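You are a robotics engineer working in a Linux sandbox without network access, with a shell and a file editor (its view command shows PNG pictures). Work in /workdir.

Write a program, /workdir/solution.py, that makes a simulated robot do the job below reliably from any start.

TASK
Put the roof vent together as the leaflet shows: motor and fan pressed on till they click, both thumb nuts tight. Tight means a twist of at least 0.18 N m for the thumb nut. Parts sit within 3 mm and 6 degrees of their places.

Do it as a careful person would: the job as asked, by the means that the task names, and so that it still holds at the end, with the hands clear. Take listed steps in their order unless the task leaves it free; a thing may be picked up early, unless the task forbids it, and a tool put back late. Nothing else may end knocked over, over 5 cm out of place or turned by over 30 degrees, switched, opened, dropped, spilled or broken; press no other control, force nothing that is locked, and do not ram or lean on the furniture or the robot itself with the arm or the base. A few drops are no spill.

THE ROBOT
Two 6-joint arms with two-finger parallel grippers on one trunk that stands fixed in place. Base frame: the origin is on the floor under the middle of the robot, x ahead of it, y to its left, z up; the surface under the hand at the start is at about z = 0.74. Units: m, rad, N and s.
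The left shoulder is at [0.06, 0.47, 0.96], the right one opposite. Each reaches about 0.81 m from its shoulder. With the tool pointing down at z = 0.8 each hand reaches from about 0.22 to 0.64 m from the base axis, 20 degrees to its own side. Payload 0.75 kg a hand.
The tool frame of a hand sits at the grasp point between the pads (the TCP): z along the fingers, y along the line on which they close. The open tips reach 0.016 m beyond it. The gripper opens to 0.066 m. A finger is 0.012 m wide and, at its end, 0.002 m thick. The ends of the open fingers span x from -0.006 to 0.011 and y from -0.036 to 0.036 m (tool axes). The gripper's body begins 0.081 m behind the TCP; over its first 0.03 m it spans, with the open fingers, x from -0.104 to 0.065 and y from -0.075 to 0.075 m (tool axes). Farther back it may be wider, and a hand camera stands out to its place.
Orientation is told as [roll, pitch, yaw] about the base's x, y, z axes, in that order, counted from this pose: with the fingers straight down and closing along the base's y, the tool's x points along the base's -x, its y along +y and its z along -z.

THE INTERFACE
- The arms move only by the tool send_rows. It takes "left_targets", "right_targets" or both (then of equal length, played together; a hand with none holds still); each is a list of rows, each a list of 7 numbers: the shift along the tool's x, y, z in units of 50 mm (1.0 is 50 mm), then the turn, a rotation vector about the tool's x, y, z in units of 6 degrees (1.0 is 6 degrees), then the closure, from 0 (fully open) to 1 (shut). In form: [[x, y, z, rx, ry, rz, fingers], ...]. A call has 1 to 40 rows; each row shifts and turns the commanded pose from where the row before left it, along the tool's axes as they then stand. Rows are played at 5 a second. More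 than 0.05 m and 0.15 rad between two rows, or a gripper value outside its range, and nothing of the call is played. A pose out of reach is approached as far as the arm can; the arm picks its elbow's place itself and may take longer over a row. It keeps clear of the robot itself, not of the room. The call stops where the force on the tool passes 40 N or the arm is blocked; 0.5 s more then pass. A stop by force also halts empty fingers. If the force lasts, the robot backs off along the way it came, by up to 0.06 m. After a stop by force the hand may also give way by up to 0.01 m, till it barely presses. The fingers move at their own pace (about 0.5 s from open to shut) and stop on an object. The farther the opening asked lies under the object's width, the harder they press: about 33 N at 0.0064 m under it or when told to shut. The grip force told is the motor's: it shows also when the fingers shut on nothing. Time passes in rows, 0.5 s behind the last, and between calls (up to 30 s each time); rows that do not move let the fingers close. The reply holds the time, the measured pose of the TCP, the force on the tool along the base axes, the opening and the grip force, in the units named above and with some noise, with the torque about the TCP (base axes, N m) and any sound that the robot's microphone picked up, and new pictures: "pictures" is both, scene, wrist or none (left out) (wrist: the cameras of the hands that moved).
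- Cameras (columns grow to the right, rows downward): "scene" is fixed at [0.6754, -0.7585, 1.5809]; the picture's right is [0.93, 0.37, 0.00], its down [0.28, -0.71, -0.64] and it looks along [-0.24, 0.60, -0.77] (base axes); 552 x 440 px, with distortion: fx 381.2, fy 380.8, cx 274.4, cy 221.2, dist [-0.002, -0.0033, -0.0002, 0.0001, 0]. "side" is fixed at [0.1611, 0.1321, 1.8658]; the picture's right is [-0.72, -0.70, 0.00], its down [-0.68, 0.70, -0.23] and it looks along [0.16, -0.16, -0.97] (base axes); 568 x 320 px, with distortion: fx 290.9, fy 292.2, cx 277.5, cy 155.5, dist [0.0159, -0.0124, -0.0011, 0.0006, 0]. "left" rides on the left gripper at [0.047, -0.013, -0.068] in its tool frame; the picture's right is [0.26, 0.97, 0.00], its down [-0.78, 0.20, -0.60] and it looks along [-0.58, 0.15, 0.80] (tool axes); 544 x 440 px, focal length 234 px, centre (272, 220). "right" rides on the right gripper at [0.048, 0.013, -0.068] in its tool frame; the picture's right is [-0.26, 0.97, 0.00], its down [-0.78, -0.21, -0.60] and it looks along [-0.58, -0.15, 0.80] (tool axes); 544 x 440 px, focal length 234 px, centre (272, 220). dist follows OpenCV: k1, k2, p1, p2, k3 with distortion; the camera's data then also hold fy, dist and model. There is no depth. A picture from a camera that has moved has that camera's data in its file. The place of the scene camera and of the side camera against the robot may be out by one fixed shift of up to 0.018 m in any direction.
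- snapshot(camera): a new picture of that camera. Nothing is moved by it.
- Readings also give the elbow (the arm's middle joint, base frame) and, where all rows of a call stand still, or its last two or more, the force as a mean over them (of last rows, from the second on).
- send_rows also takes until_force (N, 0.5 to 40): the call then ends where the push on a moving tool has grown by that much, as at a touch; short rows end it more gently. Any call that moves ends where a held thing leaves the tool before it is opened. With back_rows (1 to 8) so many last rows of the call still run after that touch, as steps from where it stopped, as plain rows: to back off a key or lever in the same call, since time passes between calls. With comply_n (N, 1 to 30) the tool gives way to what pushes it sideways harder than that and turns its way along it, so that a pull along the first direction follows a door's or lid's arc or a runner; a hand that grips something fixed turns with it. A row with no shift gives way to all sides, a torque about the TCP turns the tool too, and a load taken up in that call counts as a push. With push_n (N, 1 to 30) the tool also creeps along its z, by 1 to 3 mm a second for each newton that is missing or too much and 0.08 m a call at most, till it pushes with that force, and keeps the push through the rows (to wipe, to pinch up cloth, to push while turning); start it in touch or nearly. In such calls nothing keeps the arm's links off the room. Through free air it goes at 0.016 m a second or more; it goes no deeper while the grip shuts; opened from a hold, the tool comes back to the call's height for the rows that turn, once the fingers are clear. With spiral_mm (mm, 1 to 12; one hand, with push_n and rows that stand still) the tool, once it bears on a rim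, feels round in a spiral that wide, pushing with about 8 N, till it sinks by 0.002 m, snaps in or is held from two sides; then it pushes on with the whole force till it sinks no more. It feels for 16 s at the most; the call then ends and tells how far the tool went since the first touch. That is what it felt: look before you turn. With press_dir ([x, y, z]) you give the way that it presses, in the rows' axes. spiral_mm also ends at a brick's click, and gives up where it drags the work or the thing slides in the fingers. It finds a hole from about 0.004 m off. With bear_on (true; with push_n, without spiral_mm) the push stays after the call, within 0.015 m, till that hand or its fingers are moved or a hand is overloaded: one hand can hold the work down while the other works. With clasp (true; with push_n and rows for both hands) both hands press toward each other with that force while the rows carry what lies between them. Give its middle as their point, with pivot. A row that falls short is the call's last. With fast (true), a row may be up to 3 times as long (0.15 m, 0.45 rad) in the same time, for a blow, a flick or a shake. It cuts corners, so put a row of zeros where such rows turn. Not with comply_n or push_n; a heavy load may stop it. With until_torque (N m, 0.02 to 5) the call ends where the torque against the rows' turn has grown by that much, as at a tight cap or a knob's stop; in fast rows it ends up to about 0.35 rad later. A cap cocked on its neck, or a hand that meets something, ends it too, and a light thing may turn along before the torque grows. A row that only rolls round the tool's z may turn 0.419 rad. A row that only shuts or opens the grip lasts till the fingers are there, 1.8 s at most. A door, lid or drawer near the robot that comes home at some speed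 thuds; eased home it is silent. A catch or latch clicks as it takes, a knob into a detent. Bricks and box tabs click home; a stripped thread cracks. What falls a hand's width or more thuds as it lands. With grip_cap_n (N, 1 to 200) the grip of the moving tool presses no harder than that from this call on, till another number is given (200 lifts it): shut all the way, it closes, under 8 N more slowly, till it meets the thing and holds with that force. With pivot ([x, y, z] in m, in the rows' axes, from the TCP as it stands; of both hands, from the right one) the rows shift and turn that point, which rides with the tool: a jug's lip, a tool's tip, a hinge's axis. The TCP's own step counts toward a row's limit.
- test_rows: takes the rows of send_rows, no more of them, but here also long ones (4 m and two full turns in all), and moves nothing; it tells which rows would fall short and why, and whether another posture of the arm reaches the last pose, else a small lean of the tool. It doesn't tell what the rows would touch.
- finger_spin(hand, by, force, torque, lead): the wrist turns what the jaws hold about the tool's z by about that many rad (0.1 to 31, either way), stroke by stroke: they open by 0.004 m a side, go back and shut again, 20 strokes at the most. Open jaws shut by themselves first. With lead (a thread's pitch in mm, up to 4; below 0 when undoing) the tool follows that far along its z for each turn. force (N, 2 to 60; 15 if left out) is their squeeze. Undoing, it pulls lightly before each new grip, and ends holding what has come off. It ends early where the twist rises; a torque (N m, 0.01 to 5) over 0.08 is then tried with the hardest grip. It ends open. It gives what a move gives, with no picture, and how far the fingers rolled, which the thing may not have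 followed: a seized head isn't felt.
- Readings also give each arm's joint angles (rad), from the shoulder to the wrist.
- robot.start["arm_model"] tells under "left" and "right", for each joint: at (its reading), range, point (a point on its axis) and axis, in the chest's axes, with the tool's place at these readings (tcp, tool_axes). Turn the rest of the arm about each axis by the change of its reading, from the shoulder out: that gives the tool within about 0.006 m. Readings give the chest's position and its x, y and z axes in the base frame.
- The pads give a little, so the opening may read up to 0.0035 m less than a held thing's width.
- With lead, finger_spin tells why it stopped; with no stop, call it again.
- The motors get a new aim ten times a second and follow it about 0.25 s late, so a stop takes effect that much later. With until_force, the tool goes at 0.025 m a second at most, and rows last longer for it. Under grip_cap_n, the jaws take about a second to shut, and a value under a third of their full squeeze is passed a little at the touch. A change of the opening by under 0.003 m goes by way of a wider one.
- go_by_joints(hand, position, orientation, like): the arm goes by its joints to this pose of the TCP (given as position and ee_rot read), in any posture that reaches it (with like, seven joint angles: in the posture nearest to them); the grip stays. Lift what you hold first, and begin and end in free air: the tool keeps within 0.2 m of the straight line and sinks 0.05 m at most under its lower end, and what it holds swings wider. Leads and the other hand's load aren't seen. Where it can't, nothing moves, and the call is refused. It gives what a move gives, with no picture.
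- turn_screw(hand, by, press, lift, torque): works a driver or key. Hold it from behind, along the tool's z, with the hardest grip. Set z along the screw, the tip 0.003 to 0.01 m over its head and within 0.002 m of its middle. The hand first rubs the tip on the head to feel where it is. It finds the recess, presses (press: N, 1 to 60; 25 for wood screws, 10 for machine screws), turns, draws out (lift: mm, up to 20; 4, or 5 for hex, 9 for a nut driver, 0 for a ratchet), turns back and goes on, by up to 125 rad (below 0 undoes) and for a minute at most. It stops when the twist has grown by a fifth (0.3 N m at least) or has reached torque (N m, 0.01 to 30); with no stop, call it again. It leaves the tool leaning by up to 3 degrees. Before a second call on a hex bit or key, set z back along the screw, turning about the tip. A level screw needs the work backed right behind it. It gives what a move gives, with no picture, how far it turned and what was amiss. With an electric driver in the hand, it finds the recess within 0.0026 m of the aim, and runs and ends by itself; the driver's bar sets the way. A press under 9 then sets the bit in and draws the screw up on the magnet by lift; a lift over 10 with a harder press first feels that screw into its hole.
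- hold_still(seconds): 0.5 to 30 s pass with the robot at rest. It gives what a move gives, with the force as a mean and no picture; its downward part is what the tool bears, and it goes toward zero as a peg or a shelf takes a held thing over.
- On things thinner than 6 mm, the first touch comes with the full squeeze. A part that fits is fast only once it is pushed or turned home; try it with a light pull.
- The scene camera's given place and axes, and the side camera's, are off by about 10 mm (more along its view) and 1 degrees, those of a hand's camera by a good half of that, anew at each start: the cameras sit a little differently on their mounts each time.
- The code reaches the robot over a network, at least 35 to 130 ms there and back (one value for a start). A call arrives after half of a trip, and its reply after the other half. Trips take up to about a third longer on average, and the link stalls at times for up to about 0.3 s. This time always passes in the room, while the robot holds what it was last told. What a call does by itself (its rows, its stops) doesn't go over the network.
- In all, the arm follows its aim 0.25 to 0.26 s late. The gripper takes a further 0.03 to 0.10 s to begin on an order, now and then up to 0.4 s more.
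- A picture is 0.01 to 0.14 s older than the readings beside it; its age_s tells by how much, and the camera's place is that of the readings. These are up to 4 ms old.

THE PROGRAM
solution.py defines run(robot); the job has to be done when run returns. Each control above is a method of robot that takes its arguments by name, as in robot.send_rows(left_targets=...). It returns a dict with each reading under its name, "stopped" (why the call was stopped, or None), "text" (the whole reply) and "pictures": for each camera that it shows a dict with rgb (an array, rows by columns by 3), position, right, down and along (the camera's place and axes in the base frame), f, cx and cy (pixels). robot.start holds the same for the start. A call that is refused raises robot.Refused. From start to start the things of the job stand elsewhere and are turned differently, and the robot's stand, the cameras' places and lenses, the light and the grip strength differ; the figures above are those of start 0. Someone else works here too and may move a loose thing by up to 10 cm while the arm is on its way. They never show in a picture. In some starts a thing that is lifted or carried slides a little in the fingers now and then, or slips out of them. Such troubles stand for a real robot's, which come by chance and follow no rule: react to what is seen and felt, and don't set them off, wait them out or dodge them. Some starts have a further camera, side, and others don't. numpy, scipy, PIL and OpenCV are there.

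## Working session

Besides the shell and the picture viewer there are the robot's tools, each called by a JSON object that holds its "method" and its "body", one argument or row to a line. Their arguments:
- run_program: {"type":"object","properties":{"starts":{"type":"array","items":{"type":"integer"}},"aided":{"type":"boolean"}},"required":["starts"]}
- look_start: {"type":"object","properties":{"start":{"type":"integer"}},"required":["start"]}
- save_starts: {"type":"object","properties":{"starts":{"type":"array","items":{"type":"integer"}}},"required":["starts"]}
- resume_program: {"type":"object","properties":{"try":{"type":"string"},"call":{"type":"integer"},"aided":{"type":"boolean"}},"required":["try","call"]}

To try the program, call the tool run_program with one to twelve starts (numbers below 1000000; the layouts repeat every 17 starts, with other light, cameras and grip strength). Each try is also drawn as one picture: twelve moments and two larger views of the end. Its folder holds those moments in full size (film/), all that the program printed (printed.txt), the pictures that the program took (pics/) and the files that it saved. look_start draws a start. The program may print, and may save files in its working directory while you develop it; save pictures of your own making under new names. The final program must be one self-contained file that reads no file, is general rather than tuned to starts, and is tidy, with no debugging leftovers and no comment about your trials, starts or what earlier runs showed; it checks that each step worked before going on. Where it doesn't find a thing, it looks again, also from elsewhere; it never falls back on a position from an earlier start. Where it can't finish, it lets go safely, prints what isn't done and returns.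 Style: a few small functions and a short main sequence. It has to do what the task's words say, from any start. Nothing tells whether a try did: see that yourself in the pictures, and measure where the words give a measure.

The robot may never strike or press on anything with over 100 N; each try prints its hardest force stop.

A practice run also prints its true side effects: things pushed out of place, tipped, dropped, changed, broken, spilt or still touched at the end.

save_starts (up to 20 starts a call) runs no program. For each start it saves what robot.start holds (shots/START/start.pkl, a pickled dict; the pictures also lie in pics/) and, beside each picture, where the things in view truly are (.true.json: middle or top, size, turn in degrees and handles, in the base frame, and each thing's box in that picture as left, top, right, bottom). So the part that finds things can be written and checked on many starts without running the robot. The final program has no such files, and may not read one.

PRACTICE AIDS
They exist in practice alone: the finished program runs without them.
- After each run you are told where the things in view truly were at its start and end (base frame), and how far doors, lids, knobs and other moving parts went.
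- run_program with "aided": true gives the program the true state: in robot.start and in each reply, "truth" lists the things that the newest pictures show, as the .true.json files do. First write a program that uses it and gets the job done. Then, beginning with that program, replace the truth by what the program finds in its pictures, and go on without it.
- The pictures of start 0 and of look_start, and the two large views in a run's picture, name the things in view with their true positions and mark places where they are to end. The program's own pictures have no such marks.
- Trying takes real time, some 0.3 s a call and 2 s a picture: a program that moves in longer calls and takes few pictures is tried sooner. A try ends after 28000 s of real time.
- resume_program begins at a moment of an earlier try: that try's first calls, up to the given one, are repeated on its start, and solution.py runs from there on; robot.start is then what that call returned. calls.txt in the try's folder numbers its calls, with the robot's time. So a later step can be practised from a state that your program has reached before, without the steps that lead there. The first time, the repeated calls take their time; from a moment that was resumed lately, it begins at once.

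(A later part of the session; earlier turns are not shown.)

```bash
cd /workdir && cat fin.sh mk.sh && ./fin.sh && diff solution.py final_044.py && echo same; wc -l src/*.py; cat src/c_arm.py
```

```text
#!/bin/bash
# the final program: no harness, no DEV lines
cd /workdir; cat src/a_model.py src/b_view.py src/c_arm.py src/d_job.py | sed -E "/# DEV$/d" > solution.py; python3 -m py_compile solution.py
#!/bin/bash
# mk.sh dev/xN.py : build an experiment
cd /workdir; cat src/a_model.py src/b_view.py src/c_arm.py src/d_job.py src/z_dev.py $1 > solution.py; python3 -m py_compile solution.py
same
  354 src/a_model.py
  215 src/b_view.py
  191 src/c_arm.py
  651 src/d_job.py
   56 src/z_dev.py
 1467 total


# ---------------------------------------------------------------- moving

DOWN = np.diag([-1.0, 1, -1, 1])
WRIST, PAD = np.array([0, 0, -0.2]), np.array([3, 0, 11]) * MM
REACH, SAG, STIFFNESS = 0.582, 8 * MM, 240
# The push that is read in free air after a way down (N), and the share of the joints' friction that shows in it.
SINKING, SHOWN = 1.4, 0.42
# For each joint: the least step for which it is led through its slack, and half of that slack.
SLACK = np.array([[0.025, np.inf, np.inf, np.inf, np.inf, 0.15], [0.2, 0, 0, 0, 0, 0.3]]) * DEG
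# The hand as boxes in the tool frame: x from and to, half width, z from and to (mm). The first two open with it.
BOXES = np.array([[-8, 13, 10, -5, 17], [-25, 28, 30, -81, -5], [25, 72, 40, -111, -52], [-104, 65, 75, -200, -81]])
# Points all over the hand behind its fingertips.
HULL = np.vstack([list(itertools.product(np.linspace(x0, x1, 5), np.linspace(-1, 1, 5) * max(half, 50), ends))
                  for x0, x1, half, *ends in BOXES[1:]]) * MM


def clearance(points, opening):
    """The gap between the hand, opened so far, and these points in its frame."""
    (x, y, z), boxes = points.T, BOXES * MM + np.outer([1, 1, 0, 0], [0, 0, opening / 2, 0, 0])
    return min(norm(np.maximum([np.maximum(x0 - x, x - x1), abs(y) - half, np.maximum(z0 - z, z - z1)], 0),
                    axis=0).min(initial=1) for x0, x1, half, z0, z1 in boxes)


class Arm:
    """One arm with its hand and camera. Goals are true poses; the aim is what the robot was told."""

    def __init__(self, robot, side, belief):
        self.robot, self.side, self.sign = robot, side, 1 if side == 'left' else -1
        self.hand = Hand(belief, robot.start['arm_model'][side], np.array(robot.start['chest position']))
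        self.shoulder, self.sounds, self.idle = self.hand.mounting[:3, 3], [], []
        self.spin = np.sign(self.hand.axes[5] @ self.hand.tool[:3, 2])
        self.note(robot.start)
        shot = robot.start['pictures'][side]
        camera = pose(shot['position'], turn_of(np.transpose([shot['right'], shot['down'], shot['along']])))
        self.camera = Frame(belief, self.hand, inv(self.reading) @ camera, [5 * MM] * 3 + [0.6 * DEG] * 3)
        self.aim, self.closure, self.hanging, self.doubt, self.adrift = self.reading, 0.0, 0.0, 1.0, False
        self.rest = self.tool(np.array([0.27, 0.48 * self.sign, 1.0]))

    def note(self, reply):
        """Takes over the readings of a reply."""
        hand, side = self.hand, self.side
        turn = Rotation.from_euler('xyz', reply[side + '_ee_rot']).as_rotvec()
        self.reply, self.reading = reply, pose(reply[side + '_position'], turn) @ DOWN
        self.push, self.twist = reply[side + '_force'][2], -self.reading[:3, 2] @ reply[side + '_ft_torque']
        self.sounds += re.findall('snap|click|pop|crack', str(reply.get('heard')))
        hand.joints = hand.solve(inv(hand.mounting) @ self.reading, np.delete(reply[side + '_joint angles'], 2))
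        hand.opening = reply[side + '_grip_width']
        hand.nudge(np.zeros(6))

    def snapshot(self):
        self.play([self.aim], pictures='wrist')
        return self.reply['pictures'][self.side]

    def heading(self, point):
        return np.arctan2(point[1] - self.shoulder[1], point[0] - self.shoulder[0])

    def tool(self, point, lean=0.0, swing=0.0, twist=0.0):
        """The tool at a point: leaning away from the shoulder, swung about the vertical, twisted about its axis."""
        return (pose(point, (0, 0, self.heading(point) + swing)) @ pose(turn=(0, -lean, 0))
                @ pose(turn=(0, 0, twist)) @ DOWN)

    def stretch(self, goal):
        """The share of the arm's reach that a pose takes."""
        return norm(apply(goal, WRIST) - self.hand.parent.pose()[:3, 3]) / REACH

    def within_reach(self, goal):
        """The pose, drawn level toward the shoulder as far as the arm's length demands."""
        arm = apply(goal, WRIST) - self.hand.parent.pose()[:3, 3]
        excess = 1 - np.sqrt((1.025 * REACH) ** 2 - arm[2] ** 2) / norm(arm[:2])
        return pose(-max(excess, 0) * arm * [1, 1, 0]) @ goal

    def joints_for(self, goal):
        """The joint readings at which the tool truly has that pose."""
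        hand = self.hand
        start = hand.joints + [0, 0, 0, 0, 0, self.spin * turn_of(inv(hand.pose()) @ goal)[2]]
        return wrapped(hand.solve(inv(hand.parent.pose()) @ goal, start) - hand.offsets).clip(-2.95, 2.95)

    def aimed_joints(self):
        return self.hand.solve(inv(self.hand.mounting) @ self.aim, self.hand.joints)

    def aim_at(self, joints):
        return self.hand.mounting @ self.hand.chain(joints)[0]

    def rows(self, aims):
        steps = [inv(before) @ after for before, after in zip([self.aim] + aims, aims)]
        return [np.r_[step[:3, 3] / 0.05, turn_of(step) / (6 * DEG), self.closure].tolist() for step in steps]

    def can_take(self, goal):
        """Whether the arm gets down to that pose with its wrist bent and clear of the robot's body."""
        joints = self.joints_for(pose((-8 * MM, 0, -5 * MM)) @ goal)
        if not 0.2 < joints[4] < 2.1 or abs(joints[3]) > 1.5 or abs(joints[5]) > 2.8:
            return False
        aims = [self.aim_at(self.joints_for(self.within_reach(up(0.15) @ goal))), self.aim_at(joints)]
        return 'body' not in self.robot.test_rows(**{self.side + '_targets': self.rows(aims)})['text']

    def play(self, aims, **options):
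        """Sends the rows that lead through these aims; tells whether they ran out without the torque growing."""
        for first in range(0, len(aims), 40):
            batch = aims[first:first + 40]
            self.note(self.robot.send_rows(**{self.side + '_targets': self.rows(batch)}, **options))
            self.aim, stopped = batch[-1], self.reply['stopped']
            if stopped or 'out of reach' in self.reply['text']:
                self.aim, self.adrift = self.reading, True
                if 'torque grew' not in str(stopped):
                    raise Trouble(stopped or 'a pose is out of reach')
                return False
        return True

    def way(self, goal):
        """The poses that the tool passes when it moves to the goal."""
        hand = self.hand
        turns = np.linspace(hand.joints, self.joints_for(self.within_reach(goal)), 30) + hand.offsets
        return [placed(hand.parent.pose() @ hand.chain(joints)[0], point)
                for joints, point in zip(turns, np.linspace(hand.pose()[:3, 3], goal[:3, 3], 30))]

    def move(self, goal, speed=0.2):
        """Goes along a straight line to the goal, with the tool turning as the joints would turn it."""
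        first, last = self.aimed_joints(), self.joints_for(self.within_reach(up(SAG) @ goal))
        begin, end = self.aim, self.aim_at(last)
        way, poses = (end - begin)[:3, 3], [self.aim_at(joints) for joints in np.linspace(first, last, 9)]
        turn = max(8 * norm(turn_of(inv(before) @ after)) for before, after in zip(poses, poses[1:]))
        turn = max(turn, np.abs(last - first)[[3, 5]].sum() / 1.5)
        count = int(max(norm(way) * 5 / speed, turn / 0.09)) + 1
        self.play([placed(self.aim_at(first + share * (last - first)), begin[:3, 3] + share * way)
                   for share in np.arange(1, count + 1) / count])

    def steer(self, goal, point, drop):
        """One short step down and toward the goal, with the joints led through their slack."""
        hand, here = self.hand, self.hand.pose()
        turn = turn_of(goal @ inv(here))
        turn[:2] *= 0.5 * (norm(turn[:2]) > 0.8 * DEG)
        at = apply(here, point)
        miss = np.clip(apply(goal, point) - at, -15 * MM, 15 * MM)
        wanted = np.r_[0.65 * miss[:2], -drop, 0.1 * np.clip(turn, -2.5 * DEG, 2.5 * DEG)]
        moves = np.diag([1, 1, 1, 0.1, 0.1, 0.1]) @ adjoint(pose(-at)) @ hand.twists()
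        step = np.linalg.solve(moves.T @ moves + 1.5e-4 * np.eye(6), moves.T @ wanted)
        lead = wrapped(self.aimed_joints() - hand.joints)
        lead = np.where((abs(step) > SLACK[0]) & (lead * np.sign(step) < SLACK[1]), SLACK[1] * np.sign(step), lead)
        self.play([self.aim_at(hand.joints + step + lead)])

    def aim_with(self, force):
        """The aim at which the soft joints make the tool exert that much more force."""
        tool, twists = self.hand.chain(self.hand.joints)
        return self.aim_at(self.aimed_joints() + twists.T @ np.r_[force, np.cross(tool[:3, 3], force)] / STIFFNESS)

    def bear(self):
        """Makes the hand rest lightly on what it has just gripped, also if only friction kept it from rising."""
        self.play([self.aim_with([0, 0, min(self.hanging - SINKING, 0) / SHOWN])])

    def press(self, force):
        """Pushes straight down with that force and lets up."""
        aims = [self.aim_with([0, 0, -part]) for part in np.linspace(0, force, 9)]
        self.play(aims + aims[-1:] * 2)
        note('  pressed', force, self.reply[self.side + '_force'], self.reply[self.side + '_ft_torque'], (self.reading[:3, 3] / MM).round(1), self.sounds)  # DEV
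        self.play(aims[::-2])

    def wiggle(self, radius):
        """Leads the hand once round a level circle about its aim."""
        ring = circle(radius, 10)
        self.play([pose(point) @ self.aim for point in (*ring, ring[0], np.zeros(3))])

    def roll(self, angle, rate, **options):
        """Turns the hand about the line through the middle of its pads."""
        count = int(abs(angle) / rate) + 1
        return self.play([self.aim @ pose(PAD, (0, 0, angle * k / count)) @ pose(-PAD) for k in range(1, count + 1)],
                         **options)

    def jump(self, aim):
        """Goes by the joints, which also makes the aim known exactly."""
        like = np.insert(self.hand.joints, 2, 0).tolist() if self.adrift else None
        turn = Rotation.from_matrix((aim @ DOWN)[:3, :3]).as_euler('xyz').tolist()
        with contextlib.suppress(self.robot.Refused):
            self.note(self.robot.go_by_joints(hand=self.side, position=aim[:3, 3].tolist(), orientation=turn,
                                              **({'like': like} if like else {})))
            self.aim, self.adrift = aim, False

    def rise(self, height):
        """Goes straight up, at first in short steps that keep the hand from swerving."""
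        start = self.hand.pose()
        for _ in range(10):
            if self.hand.pose()[2, 3] < start[2, 3] + 0.018:
                self.steer(start, PAD, -5 * MM)
        self.move(up(height) @ start, 0.1)
        if self.adrift:
            self.jump(self.aim)

    def grip(self, opening):
        self.closure, self.hanging = float(np.clip(1 - opening / 0.066, 0, 1)), self.push
        self.play([self.aim] * 2)
```

```bash
cd /workdir && cat src/d_job.py
```

```text
# ---------------------------------------------------------------- finding the parts

# Places on an arm's side of the table that its camera looks at, each with the tool's lean in degrees.
SWEEP = ((0.26, 0.14, -5), (0.42, 0.06, 10), (0.6, 0.17, 15), (0.58, 0.46, 15), (0.42, 0.36, 0), (0.26, 0.42, -15))
# The gap that a load keeps to what it is carried over.
GAP = 0.028


class Scene:
    """The arms and the parts, and the ways of looking at them."""

    def __init__(self, robot):
        self.robot, self.belief = robot, Belief(6 + len(KINDS))
        self.arms = [Arm(robot, side, self.belief) for side in ('left', 'right')]
        self.parts = [Part(self.belief, kind) for kind in KINDS]
        self.base, self.twists = self.parts[0], itertools.cycle((0, 35, -35))

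    def missing(self):
        return [part for part in self.parts if not part.known and part not in self.base.fitted]

    def ground(self, points, reach, part=None):
        """For each point, how high the table or the other parts stand within that reach of it, seen from above."""
        tops = np.array([[0, 0, TABLE, 9]] + [
            [*apply(other.pose(), np.array([x, 0, top])) + [0, 0, radius * norm(other.pose()[:2, 2])], radius]
            for other in self.parts if other.known and other is not part for x, _, radius, _, top, _ in other.bulk])
        near = norm(np.atleast_2d(points)[:, None, :2] - tops[:, :2], axis=2) < tops[:, 3] + reach
        return (near * tops[:, 2]).max(axis=1)

    def travel(self, arm, goal):
        """Takes the hand to the goal, well above all parts on the way."""
        way, other = arm.way(goal), self.arms[arm is self.arms[0]]
        if goal is not arm.rest and norm(other.hand.pose()[:3, 3] - other.rest[:3, 3]) > 0.05:
            self.travel(other, other.rest)
        floor = self.ground(np.array(way)[:, :3, 3], 0.14).max() + 0.045
        for end in () if is_near(way[0], goal) else (way[0], goal):
            if end[2, 3] < floor - 5 * MM:
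                arm.move(up(floor - end[2, 3]) @ end)
        arm.move(goal)

    def carry(self, arm, part, goal):
        """Takes the hand with the part to the goal, in steps no higher than the things on the way demand."""
        way, body = arm.way(goal), np.vstack([HULL, part.rims(part.local)])
        least = [tool[2, 3] + (self.ground(points, 0.02, part) - points[:, 2]).max() + GAP
                 for tool in way for points in [apply(tool, body)]]
        levels = np.r_[way[0][2, 3], np.maximum(least[:-1], least[1:]), goal[2, 3]]
        level, *levels = np.minimum(np.maximum.accumulate(levels), np.maximum.accumulate(levels[::-1])[::-1])
        for tool, wanted in () if is_near(way[0], goal) else zip(way, levels):
            if abs(wanted - level) > 5 * MM:
                arm.move(up(level - tool[2, 3]) @ tool, 0.12)
                arm.move(up(wanted - tool[2, 3]) @ tool, 0.12)
                level = wanted
        arm.move(goal, 0.12)

    def view(self, arm):
        arm.hand.loosen([0.02 * DEG + arm.doubt * 0.5 * DEG] * 6)
        arm.camera.loosen(arm.doubt * np.array([MM] * 3 + [0.2 * DEG] * 3))
        return View(arm.snapshot(), arm.camera, self.parts)

    def look(self, arm, xy, distance, twist=0.0, lean=0.0):
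        """A view with that place on the table in the middle of the picture's free half."""
        sight = apply(arm.camera.local, distance * np.array([0, -0.39, 0.92]))
        for lean in lean + np.arange(0, 60, 5) * DEG:
            goal = arm.tool(np.array([*xy, TABLE]), lean, twist=twist) @ pose(-sight)
            if arm.stretch(goal) < 0.98:
                break
        self.travel(arm, goal)
        return self.view(arm)

    def check(self, arm, *things):
        """Corrects the belief from a picture of these parts; those that stand have to be near their places."""
        view, sightings = self.view(arm), {}
        for thing in things:
            held = thing.parent is arm.hand
            seen, score, _ = view.search_hand(thing) if held else view.search(thing, thing.pose(), 22, 10 * DEG)
            change = inv(thing.pose()) @ seen
            note('  sight', thing.kind, round(score, 2), (change[:3, 3] / MM).round(1), (turn_of(change) / DEG).round())  # DEV
            if score > (0.36 if norm(change[:3, 3]) < 2 * MM else 0.48):
                usual = [0.5 * MM] * 3 + [thing.wobble] * 3 if held else [0.5 * MM, 0.5 * MM, 0, 0, 0, 0.3 * DEG]
                thing.loosen(np.maximum(usual, np.abs(np.r_[change[:3, 3], turn_of(change)])))
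                sightings[thing] = seen
            elif not held:
                shot(view, things, 'lost')  # DEV
                raise Lost(thing)
        if sightings:
            view.fit(sightings)
        shot(view, things, 'check')  # DEV

    def candidates(self, view, part):
        """Where the view may show this part standing on the table: (merit, pose, kind)."""
        spots = [spot for spot in view.spots(part)[:5] if spot[2] > 0.35]
        found = [(view.search(part, on_table(spot[:2], part.yaw), 10), spot[2]) for spot in spots]
        return [(seen.score + 0.2 * colour, seen.pose, part.kind) for seen, colour in found if seen.score > 0.62]

    def lock_on(self, view, least=0.72):
        """Fits the belief to the base and the fingers in this view; that is undone unless the base then suits well."""
        base = self.base
        tries = [view.search(base, on_table(spot[:2], base.yaw), 10) for spot in view.spots(base)[:4]]
        tries += [view.search(base, base.pose(), 40, 15 * DEG)] if base.known else []
        for seen in sorted(tries, key=lambda seen: -seen.evidence)[:2]:
            before = self.belief.copy()
            if not base.known:
                base.stand(seen.pose[:2, 3], yaw_of(seen.pose))
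            view.fit({base: seen.pose, **view.find_fingers(3)})
            note('  calibrate', round(seen.score, 2), round(seen.evidence), '->', round(view.match(base, base.pose(), 1).score, 2))  # DEV
            if view.match(base, base.pose(), 1).score > least:
                return True
            self.belief.restore(before)
        return False

    def calibrate(self, arm):
        """Learns where the arm and its camera truly are from its fingers and from several views of the base."""
        places, misses = ((0.5, 0.05), (0.45, 0.2), (0.45, -0.1), (0.35, 0.05), (0.6, 0.05), (0.5, -0.25)), 0
        xy = self.base.xy if self.base.known else places[0]
        view = self.look(arm, xy, 0.38, lean=15 * DEG)
        view.fit(view.find_fingers(45))
        while not self.lock_on(view):
            misses += 1
            if misses > 2 * len(places):
                raise Trouble('the base is not to be seen')
            view = self.look(arm, places[misses % len(places)], 0.38, misses * 5 * DEG * arm.sign, 15 * DEG)
        for distance, twist, lean in 2 * ((0.33, 0, 10), (0.27, 45, 10), (0.27, -40, 20), (0.24, 10, 0), (0.3, 80, 30)):
            if self.lock_on(self.look(arm, self.base.xy, distance, twist * DEG * arm.sign, lean * DEG)):
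                arm.doubt *= 0.3
            if arm.doubt < 0.005:
                break

    def room(self, xy, part):
        """The gap that the part would have to its neighbours at that place."""
        return min([1] + [other.gap(part, xy) for other in self.parts if other.known and other is not part])

    def is_free(self, xy, part):
        """Whether no other part on the table takes up that place."""
        return all(norm(other.xy - xy) > max(0.85 * (other.radius + part.radius), 0.024)
                   for other in self.parts if other.known and other.parent is None and other is not part)

    def adopt(self, found):
        """Takes the missing parts to stand at the best of the candidates."""
        for merit, seen, kind in sorted(found, key=lambda candidate: -candidate[0]):
            part = next((part for part in self.missing() if part.kind == kind), None)
            if part and self.is_free(seen[:2, 3], part):
                part.stand(seen[:2, 3], part.yaw + wrapped(yaw_of(seen) - part.yaw, PERIOD.get(kind, DEG)))
                note('  found', kind, round(merit, 2), part.xy.round(3), round(part.yaw / DEG))  # DEV

    def sweep(self):
        """Views all over the table, each time with the hands turned another way."""
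        twist = next(self.twists)
        return (self.look(arm, (x, y * arm.sign), 0.36, twist * DEG, lean * DEG)
                for arm in self.arms[::-1] for x, y, lean in SWEEP)

    def survey(self):
        """Finds all parts that stand on the table."""
        found = []
        for _ in range(3):
            for view in self.sweep():
                for part in {part.kind: part for part in self.missing()}.values():
                    found += self.candidates(view, part)
            self.adopt(found)
            if not self.missing():
                return
        raise Trouble('not to be seen: ' + ', '.join(part.kind for part in self.missing()))

    def is_seated(self, view, part, xy):
        """Whether the view shows that the part, let fall at xy, has dropped onto its seat."""
        near = part.seat is not None and norm((self.base.pose() @ part.seat)[:2, 3] - xy) < 0.04
        if not near or not self.lock_on(view, 0.55):
            return False
        seen = view.search(part, self.base.pose() @ part.seat, 1)
        note('  seat?', round(seen.score, 2), true_of(self.robot, part.kind))  # DEV
        if seen.score > 0.65:
            self.seat(part, yaw_of(seen.pose))
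        return part.known

    def seat(self, part, yaw):
        """Takes the part to rest on its seat, turned by that angle."""
        part.reset(self.base, pose(part.seat[:3, 3], (0, 0, yaw - self.base.yaw)), [MM] * 3 + [0.5 * DEG] * 3)
        part.known = True

    def locate(self, part, xy):
        """Looks round a place from several sides for the part, standing or fallen; tells whether it is there."""
        arm, views = self.arms[int(xy[1] < 0)], []
        for twist in (0, 55, -55):
            view = self.look(arm, xy, 0.32 + 0.6 * part.radius, twist * DEG, 10 * DEG)
            self.adopt([candidate for candidate in self.candidates(view, part) if candidate[0] > 0.82])
            if part.known or self.is_seated(view, part, xy):
                return True
            views.append(view.keep())
        poses = [(hunt(views, part, xy, self.ground(xy, part.radius + 0.02)[0]), 0)]
        poses += [(hunt_on_side(views, part, xy), 0.06)] if part.kind in ('motor', 'spacer') else []
        where, _ = max(poses, key=lambda one: mean_score(views, part, one[0]) + one[1])
        note('  hunted', part.kind, xy.round(3), where[:3, 3].round(3), where[:3, 2].round(2), [float(round(mean_score(views, part, w), 2)) for w in [where] + [p[0] for p in poses]], true_of(self.robot, part.kind))  # DEV
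        return mean_score(views, part, where) > 0.47 and self.confirm(arm, part, where)

    def confirm(self, arm, part, where):
        """Whether closer looks also show the fallen part in that pose."""
        part.lie(where)
        try:
            for twist in (35, -35):
                self.look(arm, part.xy, 0.25 + part.radius, twist * DEG)
                self.check(arm, part)
        except Lost:
            part.known = False
            return False
        note('  located', part.kind, part.pose()[:3, 3].round(3), part.pose()[:3, 2].round(2))  # DEV
        if part.upright and part.pose()[2, 3] < TABLE + 3 * MM:
            part.stand(part.xy)
        return True

    def find(self, part):
        """Looks for a part that has been moved or has fallen: at its last place, then at spots of its colour."""
        part.known = False
        if self.locate(part, part.xy):
            return
        spots = np.vstack([view.spots(part) for view in self.sweep()])
        spots = [spot[:2] for spot in spots[np.argsort(-spots[:, 2])] if self.is_free(spot[:2], part)]
        spots = [xy for k, xy in enumerate(spots) if all(norm(xy - better) > 0.04 for better in spots[:k])]
        note('  spots', np.round(spots, 2).tolist())  # DEV
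        if not any(self.locate(part, xy) for xy in spots[:3]):
            raise Lost(part)


# ---------------------------------------------------------------- the job

SITE = np.array([0.345, 0.0])
# For each part (mm): how high above its underside it is gripped, how wide it is there and how far the hand opens;
# how high above the table it meets its post or stud, and how high it comes to rest.
SIZES = {'base': (45, 18.4, 40, 0, 0), 'screen': (13.5, 32.8, 55, 34.5, 9), 'motor': (17, 35, 57, 35, 27),
         'fan': (20, 20.4, 42, 68, 57.5), 'spacer': (26, 18, 40, 109, 50), 'dome': (39, 27.2, 49, 97, 80),
         'nut': (11, 26.3, 39, 109, 101)}
GRIP, WIDTH, OPEN, MOUTH, SEAT = ({kind: sizes[k] * MM for kind, sizes in SIZES.items()} for k in range(5))
# How high above its goal the hand begins its short steps, and how far past a seat it may feel.
HOVER, OVER = 0.035, 0.008
# The twist that is aimed at and the least that will do (N m), how far the wrist turns each way, and the thread.
FIRM, TIGHT, STROKE = 0.27, 0.21, 2.75
PITCH, NUT_HOME = 1 * MM, 95 * MM


class Job(Scene):
    """The handling of the parts."""

    def __init__(self, robot):
        super().__init__(robot)
        self.site, self.tight = SITE, []

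    def obstacles(self, part, point):
        """Points on the rims and sides of all but the part, or pillar, that is gripped at that point."""
        points = np.vstack([apply(other.pose(), circle(radius, 8 + int(radius / (2 * MM))) + [x, 0, z])
                            for other in self.parts if other.known and (other is self.base or other is not part)
                            for x, _, radius, _, top, _ in other.bulk for z in np.arange(top, 0, -0.03)
                            if radius > 0.02 or norm((apply(other.pose(), np.array([x, 0, 0])) - point)[:2]) > 5 * MM])
        return points[points[:, 2] > point[2] - 7 * MM]

    def grasps(self, arm, part, where, lean, hover=HOVER):
        """The poses of the tool for holding the part when it has that pose, those with most room first."""
        point, swings = apply(where, np.array([0, 0, GRIP[part.kind]])), np.arange(-90, 91, 15) * DEG
        toward = np.arctan2(where[1, 2], where[0, 2])
        if tilt_of(where) > 10 * DEG:
            swings = wrapped(toward - arm.heading(point) + np.arange(0, 360, 15) * DEG)
        tip = pose(point, tilt_of(where) * np.array([-np.sin(toward), np.cos(toward), 0])) @ pose(-point)
        goals = [tip @ arm.tool(point, lean, swing) @ pose(-PAD) for swing in sorted(swings, key=abs)]
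        goals = [up(4 * MM * norm(goal[:2, 2])) @ goal for goal in goals
                 if abs(goal[2, 1]) < 0.25 and goal[2, 2] < -0.5]
        goals = [goal for goal in goals if max(arm.stretch(goal), arm.stretch(up(hover) @ goal)) <= 1
                 and apply(goal, HULL)[:, 2].min() > TABLE + 3 * MM]
        obstacles = self.obstacles(part, point) if goals else None
        gaps = [min(clearance(apply(inv(goal), obstacles), OPEN[part.kind]), 12 * MM) for goal in goals]
< truncated lines 268-348 >
...(1))  # DEV

    def release(self, arm, part):
        arm.play([up(4 * MM) @ arm.aim])
        arm.grip(OPEN[part.kind])
        arm.rise(0.045)

    def lower(self, arm, part, target, others, depth):
        """Brings the held part over its target and lowers it; returns how deep it got."""
        def goal():
            return target() @ inv(part.local)

        self.carry(arm, part, up(HOVER + 0.015) @ goal())
        self.check(arm, part, *others)
        arm.move(up(HOVER) @ goal())
        return self.descend(arm, goal, part.local[:3, 3], [part, *others], depth)

    def put_down(self, arm, part, place):
        self.carry(arm, part, up(GAP) @ place @ inv(part.local))
        self.descend(arm, lambda: place @ inv(part.local), part.local[:3, 3], [part], OVER)
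        if tilt_of(place) < DEG:
            part.stand(part.xy)
        else:
            part.lie(part.pose())
        self.release(arm, part)

    def attempt(self, step, part):
        """Does a step with a part; after trouble it lets go, finds the part anew and tries again."""
        for tries_left in range(5, -1, -1):
            try:
                for lost in self.missing():
                    self.find(lost)
                return step(part)
            except (Trouble, self.robot.Refused) as trouble:
                note('TROUBLE', step.__name__, part.kind, trouble)  # DEV
                print('Trouble with the %s: %s' % (part.kind, trouble))
                self.let_go()
                if not tries_left:
                    raise
                lost = trouble.part if isinstance(trouble, Lost) else part
                (lost.parent or lost).known = False

    def let_go(self):
        """Puts back what is held, opens the hands and takes them up, clear of the parts."""
        for arm in self.arms:
            for part in [part for part in self.parts if part.known and part.parent is arm.hand]:
                with contextlib.suppress(Trouble):
                    if arm.hand.opening > WIDTH[part.kind] / 2:
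                        self.put_down(arm, part, part.origin)
                part.stand(part.xy)
                part.known = False
            if arm.closure == 1:
                arm.grip(arm.hand.opening + 0.013)
            with contextlib.suppress(Trouble):
                if arm.hand.pose()[2, 3] < TABLE + 0.2:
                    arm.rise(0.06)

    # ---- making room

    def off_the_way(self, part, xy):
        """The gap that the part would have at that place to the base on its way to the site."""
        return gap_to_line(xy, self.base.xy, self.site) - part.radius - self.base.radius

    def plan_shift(self, part, suits=lambda end: True, rest=on_table):
        """Like plan, for the way to a free place that suits, near the arms and out of the base's way."""
        def room(xy):
            return min(self.room(xy, part), self.off_the_way(part, xy) - 0.02, 2 * (xy[0] - part.radius - 0.25), 0.06)

        spots = [np.array([x, y]) for x in np.arange(0.29, 0.56, 0.02) for y in np.arange(-0.56, 0.57, 0.02)]
        spots = [xy for xy in spots if room(xy) > 0.02]
        spots.sort(key=lambda xy: norm(xy - part.xy) + xy[0] - 5 * room(xy))
        ends = list(itertools.islice(filter(suits, map(rest, spots)), 30))
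        return ends and self.plan(part, part.pose(), ends)

    def plan_laying(self, part):
        """Like plan, for the way of a part on its side to a place and direction in which it can be stood up."""
        return tilt_of(part.pose()) > 60 * DEG and self.plan_shift(
            part, lambda end: self.plan(part, end, [on_table(end[:2, 3])]),
            lambda xy: on_table(xy, -120 * DEG * np.sign(xy[1])) @ part.on_side)

    def transfer(self, part, plan):
        if not plan:
            raise Trouble('there is no way to move the ' + part.kind)
        arm, first, last, end = plan
        note('SHIFT', part.kind, part.xy.round(3), end[:2, 3].round(2), arm.side, 'lean', round(np.arcsin(-first[2, 0]) / DEG), round(np.arcsin(-last[2, 0]) / DEG), round(tilt_of(end) / DEG))  # DEV
        self.lift(arm, part, first)
        self.put_down(arm, part, end @ pose(turn=(0, 0, yaw_of(inv(end) @ last @ part.local))))

    def shift(self, part, plan=None):
        """Stands the part at a better place; if need be, it is first laid there, or a neighbour is moved away."""
        for _ in range(4):
            plan = plan or self.plan_shift(part)
            if plan:
                return self.transfer(part, plan)
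            laying = self.plan_laying(part)
            near = [other for other in self.parts[1:]
                    if other.known and other is not part and part.gap(other, other.xy) < 0.06]
            if laying or not near:
                self.transfer(part, laying)
            else:
                other = min(near, key=lambda other: part.gap(other, other.xy))
                self.transfer(other, self.plan_shift(other, lambda end: part.gap(other, end[:2, 3]) > 0.1))
        raise Trouble('the %s could not be stood up' % part.kind)

    def stud(self, side):
        return apply(self.base.pose(), np.array([side * STUD, 0, 0]))

    def base_is_handy(self):
        """Whether the base stands crosswise, with its middle in reach of both arms and each stud in reach of one."""
        def reaches(arm, side, lean):
            return arm.stretch(arm.tool(self.stud(side) + [0, 0, 0.17], lean)) < 0.99

        return (abs(np.cos(self.base.yaw)) < 0.6 and all(reaches(arm, 0, 6 * DEG) for arm in self.arms)
                and all(any(reaches(arm, side, 0) for arm in self.arms) for side in (-1, 1)))

    def drag(self, base):
        """Slides the pillar that is farther from its place at the site some way toward it."""
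        left = 1 if np.sin(base.yaw) > 0 else -1
        ways = {side: np.r_[SITE + [0, STUD * side * left], TABLE] - self.stud(side) for side in (-1, 1)}
        for side in sorted(ways, key=lambda side: -norm(ways[side])):
            way = ways[side] * min(1, 0.1 / norm(ways[side]))
            plan = self.plan(base, pose(self.stud(side)), [pose(self.stud(side) + way)], hover=0)
            if plan:
                break
        else:
            raise Trouble('there is no way to move the base')
        arm, first, *_ = plan
        note('DRAG', arm.side, side, base.xy.round(3), round(base.yaw / DEG), way.round(3), 'lean', round(np.arcsin(-first[2, 0]) / DEG))  # DEV
        self.pick(arm, base, first)
        here = arm.hand.pose()
        swing = arm.heading(here[:3, 3] + way) - arm.heading(here[:3, 3])
        arm.move(placed(pose(turn=(0, 0, swing)) @ here, here[:3, 3] + way), 0.05)
        arm.play([arm.aim] * 4)
        arm.grip(OPEN['base'])
        arm.rise(0.09)
        self.find(base)

    def bring_base(self):
        """Clears a way for the base and slides it, by one pillar and the other, to where both arms reach it."""
        for _ in range(12):
            self.site = self.base.xy if self.base_is_handy() else SITE
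            for part in sorted(self.parts[1:], key=lambda part: -norm(part.xy - self.base.xy)):
                if part.known and (self.off_the_way(part, part.xy) < 0.025 or part.xy[0] < 0.26):
                    self.attempt(self.shift, part)
            if self.base_is_handy():
                return
            self.attempt(self.drag, self.base)
        raise Trouble('the base would not come within reach')

    # ---- putting together

    def side_for(self, part):
        """Where on the base the part goes: 0 is the post; of a pair, the left one takes the left stud."""
        for twin in self.parts:
            if twin.kind == part.kind and twin is not part:
                away = -twin.local[0, 3] if twin in self.base.fitted else np.sin(self.base.yaw) * (part.xy - twin.xy)[1]
                return 1 if away > 0 else -1
        return 0

    def plan_fit(self, part, side):
        """Like plan, for the way to the part's seat; if there is none, the part is first moved to a better place."""
        def way_from(at, most=8, turn=None):
            return self.plan(part, at, [seat], MOUTH[part.kind] - SEAT[part.kind] + HOVER, most, turn)

        seat = pose(self.stud(side) + [0, 0, SEAT[part.kind]])
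        for _ in range(3):
            plan = part.upright and way_from(part.pose(), 24, self.base.yaw - part.yaw if part.kind == 'dome' else None)
            if plan:
                return plan
            self.shift(part, self.plan_shift(part, lambda end: way_from(pose((0.02, 0, 0)) @ end)))
        raise Trouble('the %s cannot be brought to its place' % part.kind)

    def fit(self, part):
        if part.parent is not self.base or part.kind in CLICKING:
            self.put_on(part)
        self.base.absorb(part)

    def put_on(self, part):
        """Puts the part on its post or stud, feels that it is seated, and presses it home if it is to click."""
        base, kind, side = self.base, part.kind, self.side_for(part)
        mouth, seat = MOUTH[kind], SEAT[kind]
        if kind != 'nut' and norm(base.xy - self.site) > 0.03:
            self.bring_base()
        arm, first, last, _ = self.plan_fit(part, side)
        local = inv(first) @ part.pose()
        yaw = yaw_of(inv(base.pose()) @ last @ local)
        yaw -= wrapped(yaw, np.pi) * (kind == 'dome')
        part.seat = pose((side * STUD, 0, seat), (0, 0, yaw))
        note('FIT', kind, side, arm.side, 'lean', round(np.arcsin(-first[2, 0]) / DEG))  # DEV
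        self.travel(arm, base.pose() @ pose((side * STUD, 0, mouth + 0.02), (0, 0, yaw)) @ inv(local))
        self.check(arm, base)
        self.lift(arm, part, part.pose() @ inv(local))
        heard = len(arm.sounds)
        for count in range(4):
            aside = 0.8 * MM * np.sqrt(count) * np.array([np.cos(2.4 * count), np.sin(2.4 * count)])
            place = pose((side * STUD + aside[0], aside[1], mouth), (0, 0, yaw))
            depth = self.lower(arm, part, lambda: base.pose() @ place, [base] * (kind != 'dome'), mouth - seat + OVER)
            note('  depth', round(depth / MM, 1), 'of', round((mouth - seat) / MM), [t for t in true_of(self.robot, kind) if t[0][2] > .755], true_of(self.robot, 'base'))  # DEV
            if 'snap' in arm.sounds[heard:] or abs(mouth - depth - seat) < 4 * MM:
                break
            arm.rise(max(depth, 0) + 0.025)
        else:
            raise Trouble('the %s would not go on' % kind)
        self.seat(part, part.yaw)
        if kind in CLICKING:
            self.click(arm, part, heard)
        self.release(arm, part)
        if arm.sounds[heard:][-1:] == ['pop']:
            raise Trouble('the %s came loose again' % kind)

    def click(self, arm, part, heard):
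        """Presses the held part, harder each time, until it clicks."""
        for force in range(4, 33, 4):
            if arm.sounds[heard:][-1:] == ['snap']:
                return
            arm.press(force)
        raise Trouble('the %s did not click' % part.kind)

    def tighten(self, nut):
        """Runs the nut down stroke by stroke until it holds against the twist asked, also from a fresh grip."""
        def goal():
            return placed(tool, nut.pose()[:3, 3] + [0, 0, GRIP['nut']]) @ pose(-PAD)

        arm = min(self.arms, key=lambda arm: norm(nut.pose()[:3, 3] - arm.shoulder))
        tool = arm.tool(nut.pose()[:3, 3])
        tool = tool @ pose(turn=(0, 0, -STROKE - arm.spin * arm.joints_for(tool)[5]))
        self.pick(arm, nut, goal())
        twists = [self.stroke(arm, nut, 0)]
        while len(twists) < 2 or min(twists[-2:]) < TIGHT:
            if len(twists) > 13 or nut.local[2, 3] < NUT_HOME - 3 * MM:
                raise Trouble('a nut does not get tight')
            self.release(arm, nut)
            self.base.loosen([2 * MM, 2 * MM, 0, 0, 0, 1.5 * DEG])
            arm.move(up(0.022) @ goal())
            self.close_on(arm, nut, goal)
            twists.append(self.stroke(arm, nut, twists[-1]))
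            note('  stroke', np.round(twists[-1], 2), round(np.median(arm.idle or [0]), 3), round(nut.local[2, 3] / MM, 1), true_of(self.robot, 'nut'), true_of(self.robot, 'base'))  # DEV
        self.release(arm, nut)
        if nut.local[2, 3] < NUT_HOME + 2.5 * MM and 'crack' not in arm.sounds:
            self.tight.append(nut)

    def stroke(self, arm, nut, before):
        """Turns the held nut till it is firm or the wrist is at its end; returns the twist that it bore."""
        strains, careful = [], 4 * (before > 0.09)
        arm.bear()
        while len(strains) < 20 and abs(arm.hand.opening - WIDTH['nut']) < 2.5 * MM:
            start = arm.spin * arm.hand.joints[5]
            free_run = (nut.local[2, 3] - NUT_HOME - 0.4 * MM) / PITCH * 2 * np.pi
            if start > STROKE - 0.05:
                break
            if careful or free_run < 0.25:
                arm.roll(min(3 * DEG if careful else 12 * DEG, STROKE - start), 0.06)
                careful = max(careful - 1, 0)
            elif arm.roll(min(1.9, free_run, STROKE - start), 0.07, until_torque=0.15):
                arm.idle.append(arm.twist)
            else:
                careful = 8
            nut.local = up(-PITCH * (arm.spin * arm.hand.joints[5] - start) / (2 * np.pi)) @ nut.local
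            strain = arm.twist - np.median(arm.idle or [0.15])
            note('   roll', round(arm.hand.joints[5] / DEG), round(arm.twist, 2), arm.hand.opening, arm.reply[arm.side + '_force'])  # DEV
            if strain > FIRM:
                return strain
            if strain > 0.09:
                strains, careful = strains + [strain], 4
        return np.percentile(strains or [0], 75)

    # ---- beginning and end

    def get_ready(self):
        """Finds all parts and brings the base to where it can be worked on."""
        for arm in self.arms:
            arm.jump(arm.rest)
        for arm in self.arms:
            self.calibrate(arm)
        self.survey()
        save(self, 'survey')  # DEV
        self.bring_base()
        save(self, 'base')  # DEV

    def withdraw(self):
        with contextlib.suppress(Trouble, self.robot.Refused):
            self.let_go()
            for arm in self.arms:
                self.travel(arm, arm.rest)

    def left_to_do(self):
        return (['fit the ' + part.kind for part in self.parts[1:] if part not in self.base.fitted]
                + ['tighten a nut' for part in self.parts if part.kind == 'nut' and part not in self.tight])


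def run(robot):
    job = Job(robot)
    job.start0 = robot.start  # DEV
    try:
        job.get_ready()
        for part in job.parts[1:]:
            job.attempt(job.fit, part)
            save(job, 'step%d' % len(job.base.fitted))  # DEV
        for nut in job.parts[-2:]:
            job.attempt(job.tighten, nut)
    except (Trouble, robot.Refused) as trouble:
        print('Stopped:', trouble)
    job.withdraw()
    print('Not done: ' + ', '.join(job.left_to_do()) if job.left_to_do() else 'The vent is put together.')
```

```bash
cd /workdir && sed -n 262,352p src/d_job.py; cat src/z_dev.py; cat dev/full.py dev/snaps.py dev/sum.sh; ls dev; ls runs 2>/dev/null | tail -30; ls
```

```text
        goals = [up(4 * MM * norm(goal[:2, 2])) @ goal for goal in goals
                 if abs(goal[2, 1]) < 0.25 and goal[2, 2] < -0.5]
        goals = [goal for goal in goals if max(arm.stretch(goal), arm.stretch(up(hover) @ goal)) <= 1
                 and apply(goal, HULL)[:, 2].min() > TABLE + 3 * MM]
        obstacles = self.obstacles(part, point) if goals else None
        gaps = [min(clearance(apply(inv(goal), obstacles), OPEN[part.kind]), 12 * MM) for goal in goals]
        return [goals[k] for k in np.argsort(np.negative(gaps), kind='stable') if gaps[k] > 3 * MM]

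    def plan(self, part, start, ends, hover=HOVER, most=132, turn=None):
        """An arm that can hold the part, with one grip, in the start's pose and in one of the ends', leaning little.

        With turn, the part is to be turned by that much or half a turn more. Returns the arm, its poses and the end."""
        leans = np.arange(-most, most + 1, 4) * DEG
        for lean in sorted(leans, key=lambda lean: abs(abs(lean - DEG) - tilt_of(ends[0]))):
            for arm in sorted(self.arms, key=lambda arm: norm((start + ends[0])[:3, 3] - 2 * arm.shoulder)):
                firsts = [first for first in self.grasps(arm, part, start, lean) if first[2, 2] < -0.7]
                for end in ends:
                    for last in self.grasps(arm, part, end, lean, hover) if firsts else ():
                        suited = [first for first in firsts
                                  if turn is None or abs(wrapped(yaw_of(last @ inv(first)) - turn, np.pi)) < 8 * DEG]
                        while suited and not arm.can_take(suited[0]):
                            firsts = [first for first in firsts if first is not suited[0]]
                            suited.pop(0)
                        if suited and arm.can_take(last):
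                            return arm, suited[0], last, end
        return None

    def descend(self, arm, goal, point, things, depth=0.0):
        """Lowers that point of the tool in short steps, guided by pictures, to the goal and as much deeper.

        Stopped well short of that depth, it feels round for a way on. Returns how far below the goal it got."""
        next_look, wiggles, pushes, heard = np.inf, [2.5 * MM, 3.5 * MM], [], len(arm.sounds)
        for _ in range(70):
            height = (apply(arm.hand.pose(), point) - apply(goal(), point))[2]
            pushes.append(arm.push)
            stopped = arm.push > np.median(pushes[:9]) + 5.5
            note('   down', ((apply(goal(), point) - apply(arm.hand.pose(), point)) / MM).round(1), (turn_of(goal() @ inv(arm.hand.pose())) / DEG).round(1), arm.reply[arm.side + '_force'])  # DEV
            if stopped and wiggles and OVER - depth < height - 3.5 * MM < 0 and not arm.sounds[heard:]:
                note('  wiggle', round(-height / MM, 1))  # DEV
                arm.wiggle(wiggles.pop(0))
                continue
            if height + depth < 1.5 * MM or stopped or arm.sounds[heard:]:
                break
            if 6 * MM < height < next_look:
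                next_look = 0.6 * height
                self.check(arm, *things)
            arm.steer(goal(), point, min(3 * MM, height + depth))
        return -height

    def close_on(self, arm, part, goal):
        """Lowers the open hand round the part and shuts it."""
        seen_as = part if part.known else self.base
        self.descend(arm, goal, PAD, [seen_as])
        self.check(arm, seen_as)
        for count in range(8):
            miss = apply(inv(arm.hand.pose()) @ goal(), PAD) - PAD
            if (np.abs(miss) < np.array([1.5, 2.5, 2.5]) * MM * (1 + count / 7)).all():
                break
            arm.steer(goal(), PAD, np.clip(miss[2], -3 * MM, 3 * MM))
        else:
            raise Trouble('the hand did not get round the ' + part.kind)
        arm.grip(0)
        note('  width', arm.hand.opening, 'miss', (miss / MM).round(1), count)  # DEV
        if abs(arm.hand.opening - WIDTH[part.kind]) > 2.5 * MM:
            raise Trouble('the hand missed the ' + part.kind)

    def pick(self, arm, part, tool):
        """Grips the part where the tool at that pose holds it, and with the tool turned so."""
        def goal():
            return placed(tool, apply(part.pose(), point)) @ pose(-PAD)

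        point = apply(inv(part.pose()) @ tool, PAD)
        arm.closure = 1 - OPEN[part.kind] / 0.066
        self.travel(arm, up(0.06) @ goal())
        self.check(arm, part if part.known else self.base)
        arm.move(up(HOVER) @ goal())
        self.close_on(arm, part, goal)

    def lift(self, arm, part, tool):
        """Picks the part up and looks how it lies in the hand."""
        self.pick(arm, part, tool)
        if part.parent is None:
            part.origin = part.pose()
        part.attach(arm.hand, [MM] * 3 + [2 * part.wobble] * 3)
        self.check(arm, part)
        arm.rise(GAP)
        note('  held', (part.local[:3, 3] / MM).round(1), (part.local[:2, 2] / DEG).round(1))  # DEV

    def release(self, arm, part):
        arm.play([up(4 * MM) @ arm.aim])
        arm.grip(OPEN[part.kind])


# ---- development harness (not part of the final program)
import pickle, time, re
np.set_printoptions(suppress=True, linewidth=170)
LOG = []
final_run = run
NOTES = open('notes.txt', 'w')
def note(*a): print('#%d' % (len(LOG) - 1), *a, file=NOTES, flush=True)
class Logged:
    def __init__(s, robot): s._r = robot; s.start = robot.start; s.Refused = robot.Refused; s.keep('start', {}, robot.start); s.truth = robot.start.get('truth')
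    def keep(s, name, kw, r):
        r = dict(r); r['pictures'] = {k: dict(p, rgb=cv2.imencode('.png', np.asarray(p['rgb']))[1]) for k, p in r.get('pictures', {}).items()}
        LOG.append((name, kw, r))
    def __getattr__(s, name):
        def call(**kw):
            r = getattr(s._r, name)(**kw); s.keep(name, kw, r)
            if r.get('truth'): s.truth = r['truth']
            ex = [l for l in r['text'].split('\n') if l and not re.match(r'(left|right)[_ ](pos|ee|force|mean|ft|grip|finger|elbow|joint)|stops so far|chest|time|pic|truth|taken', l)]
            if ex: note(name, ' | '.join(ex)[:600])
            return r
        return call
def shot(view, things, tag):
    k = len(LOG) - 1; p = list(LOG[k][2]['pictures'].values())[0]; im = cv2.imdecode(p['rgb'], 1)[..., ::-1] if p['rgb'].ndim < 3 else p['rgb'][..., ::-1]
    im = cv2.resize(np.uint8(255 * (im / 255.) ** .7), None, fx=2, fy=2, interpolation=cv2.INTER_CUBIC)
    for t in things:
        for u, v in (view.outline(t, t.pose())[1] + .5) * 2 - .5: cv2.circle(im, (int(u * 16), int(v * 16)), 14, (0, 0, 255), -1, cv2.LINE_AA, 4)
    cv2.imwrite('o%03d_%s_%s.jpg' % (k, tag, things[0].kind), im)
def true_of(robot, name): return [(t['centre'], t['yaw'], t['tilt'], t['foot_top_z'][0]) for t in robot.truth or [] if t['name'].endswith(name)]
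def run(robot):
    import traceback
    try: main(Logged(robot))
    except Exception: note(traceback.format_exc()); print(traceback.format_exc()[-300:])
    finally: pickle.dump(LOG, open('log.pkl', 'wb'))

def save(job, name):
    fr = job.belief.frames; idx = lambda f: None if f is None else fr.index(f)
    st = dict(call=len(LOG) - 1, cov=job.belief.cov.copy(), frames=[dict({k: v for k, v in vars(f).items() if k not in ('belief', 'fingers', 'parent', 'fitted')}, parent=idx(f.parent), fitted=[idx(p) for p in getattr(f, 'fitted', [])]) for f in fr],
              arms=[{k: v for k, v in vars(a).items() if k in ('aim', 'closure', 'doubt', 'adrift', 'sounds', 'idle')} for a in job.arms], start=job.start0, site=getattr(job, 'site', None))
    pickle.dump(st, open('state_%s.pkl' % name, 'wb')); note('SAVED', name)
def load(robot, path):
    st = pickle.load(open(path, 'rb')); now = robot.start; robot.start = st['start']; job = new_job(robot); fr = job.belief.frames
    job.belief.cov = st['cov']; job.site = st['site']
    for f, d in zip(fr, st['frames']):
        for k, v in d.items():
            setattr(f, k, v)
        f.parent = None if d['parent'] is None else fr[d['parent']]; f.fitted = [fr[i] for i in d['fitted']]
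    for a, d in zip(job.arms, st['arms']): vars(a).update(d); a.note(now)
    return job
def new_job(robot):
    job = Job(robot); job.start0 = robot.start; return job
def build(job):
    for part in job.parts[1:]:
        if part not in job.base.fitted: job.attempt(job.fit, part); save(job, 'step%d' % len(job.base.fitted))
    for nut in job.parts[-2:]: job.attempt(job.tighten, nut)
    job.withdraw(); print('left', job.left_to_do())
def main(robot): final_run(robot)
import sys,glob,re,pickle,numpy as np
kind=sys.argv[1]
for pre in sys.argv[2:]:
  for f in sorted(glob.glob('runs/%s*/notes.txt'%pre)):
    lines=open(f).read().split('\n'); cur=None
    for i,l in enumerate(lines):
        if ' FIT ' in l: cur=l.split()[2:]
        if 'heard: snap' in l and cur and cur[0]==kind:
            near=lines[i-3:i+3]; d=[re.sub(r'\s+',' ',x.split('down')[1]).replace('[ ','[') for x in near if '  down' in x][-2:]
            p=[x.split('pressed')[1].split(']')[0] for x in near if 'pressed' in x]
            print(f.split('/')[1][1:],cur[2][0],cur[4],'|'.join(d).replace(', ',' '),'P' if p else '',p[-1].replace(', ',' ') if p else '')
#!/bin/bash
# sum.sh RUN : key lines
grep -E 'SHIFT|DRAG|FIT|TROUBLE|depth|stroke|heard|found' runs/$1/notes.txt | sed -E 's/, / /g; s/\[\(//g; s/\)\]//g; s/send_rows //' | cut -c1-${2:-150}
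ba.py
ba2.pkl
ba2.py
ba_T.pkl
cal.py
cal2.py
cal3.py
cal4.py
calls.py
cams.pkl
cases.py
chk.py
cover.py
crop.py
cur.py
drop.py
drops.py
e1.py
e2.py
e3.py
e4.py
e5.py
e6.py
e7.py
ed.py
fanfit.py
fing.py
fing2.py
fit0.py
full.py
hunt.py
inj.py
inject.py
ins.py
j1.py
j2.py
j3.py
j4.py
k1.py
k2.py
k3.py
k4.py
kin0.py
layouts.pkl
lib0.py
lib1.py
liesim.py
mont.py
moved.py
n1.py
off.py
off1.py
off2.py
off3.py
pics.py
plansim.py
plot.py
poses_007_start2.pkl
poses_007_start7.pkl
poses_007_start9.pkl
r1.py
replay.py
rings.py
rows0.pkl
rows6.pkl
rowsum.py
rp.py
scores.py
sheet.py
snaps.py
strokes.py
sum.sh
t1.pkl
t1.py
tilt.py
tr.py
truepose.py
x1.py
x10.py
x11.py
x12.py
x13.py
x14.py
x15.py
x16.py
x2.py
x3.py
x4.py
x5.py
x6.py
x7.py
x8.py
x9.py
xlib.py
040_start222
040_start223
040_start224
040_start225
040_start226
040_start227
041_start221
042_start221
043_start218
043_start221
043_start222
043_start223
044_start228
044_start229
044_start230
044_start231
044_start232
044_start233
044_start234
044_start235
044_start236
044_start237
044_start238
044_start239
045_start235
046_start235
047_start235
048_start235
049_start235
050_start235
__pycache__
dev
fin.sh
final_036.py
final_040.py
final_044.py
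mk.sh
pics
runs
shots
solution.py
src
src_031
src_033
src_035
src_036
src_040
src_044
src_old
start0
view
```

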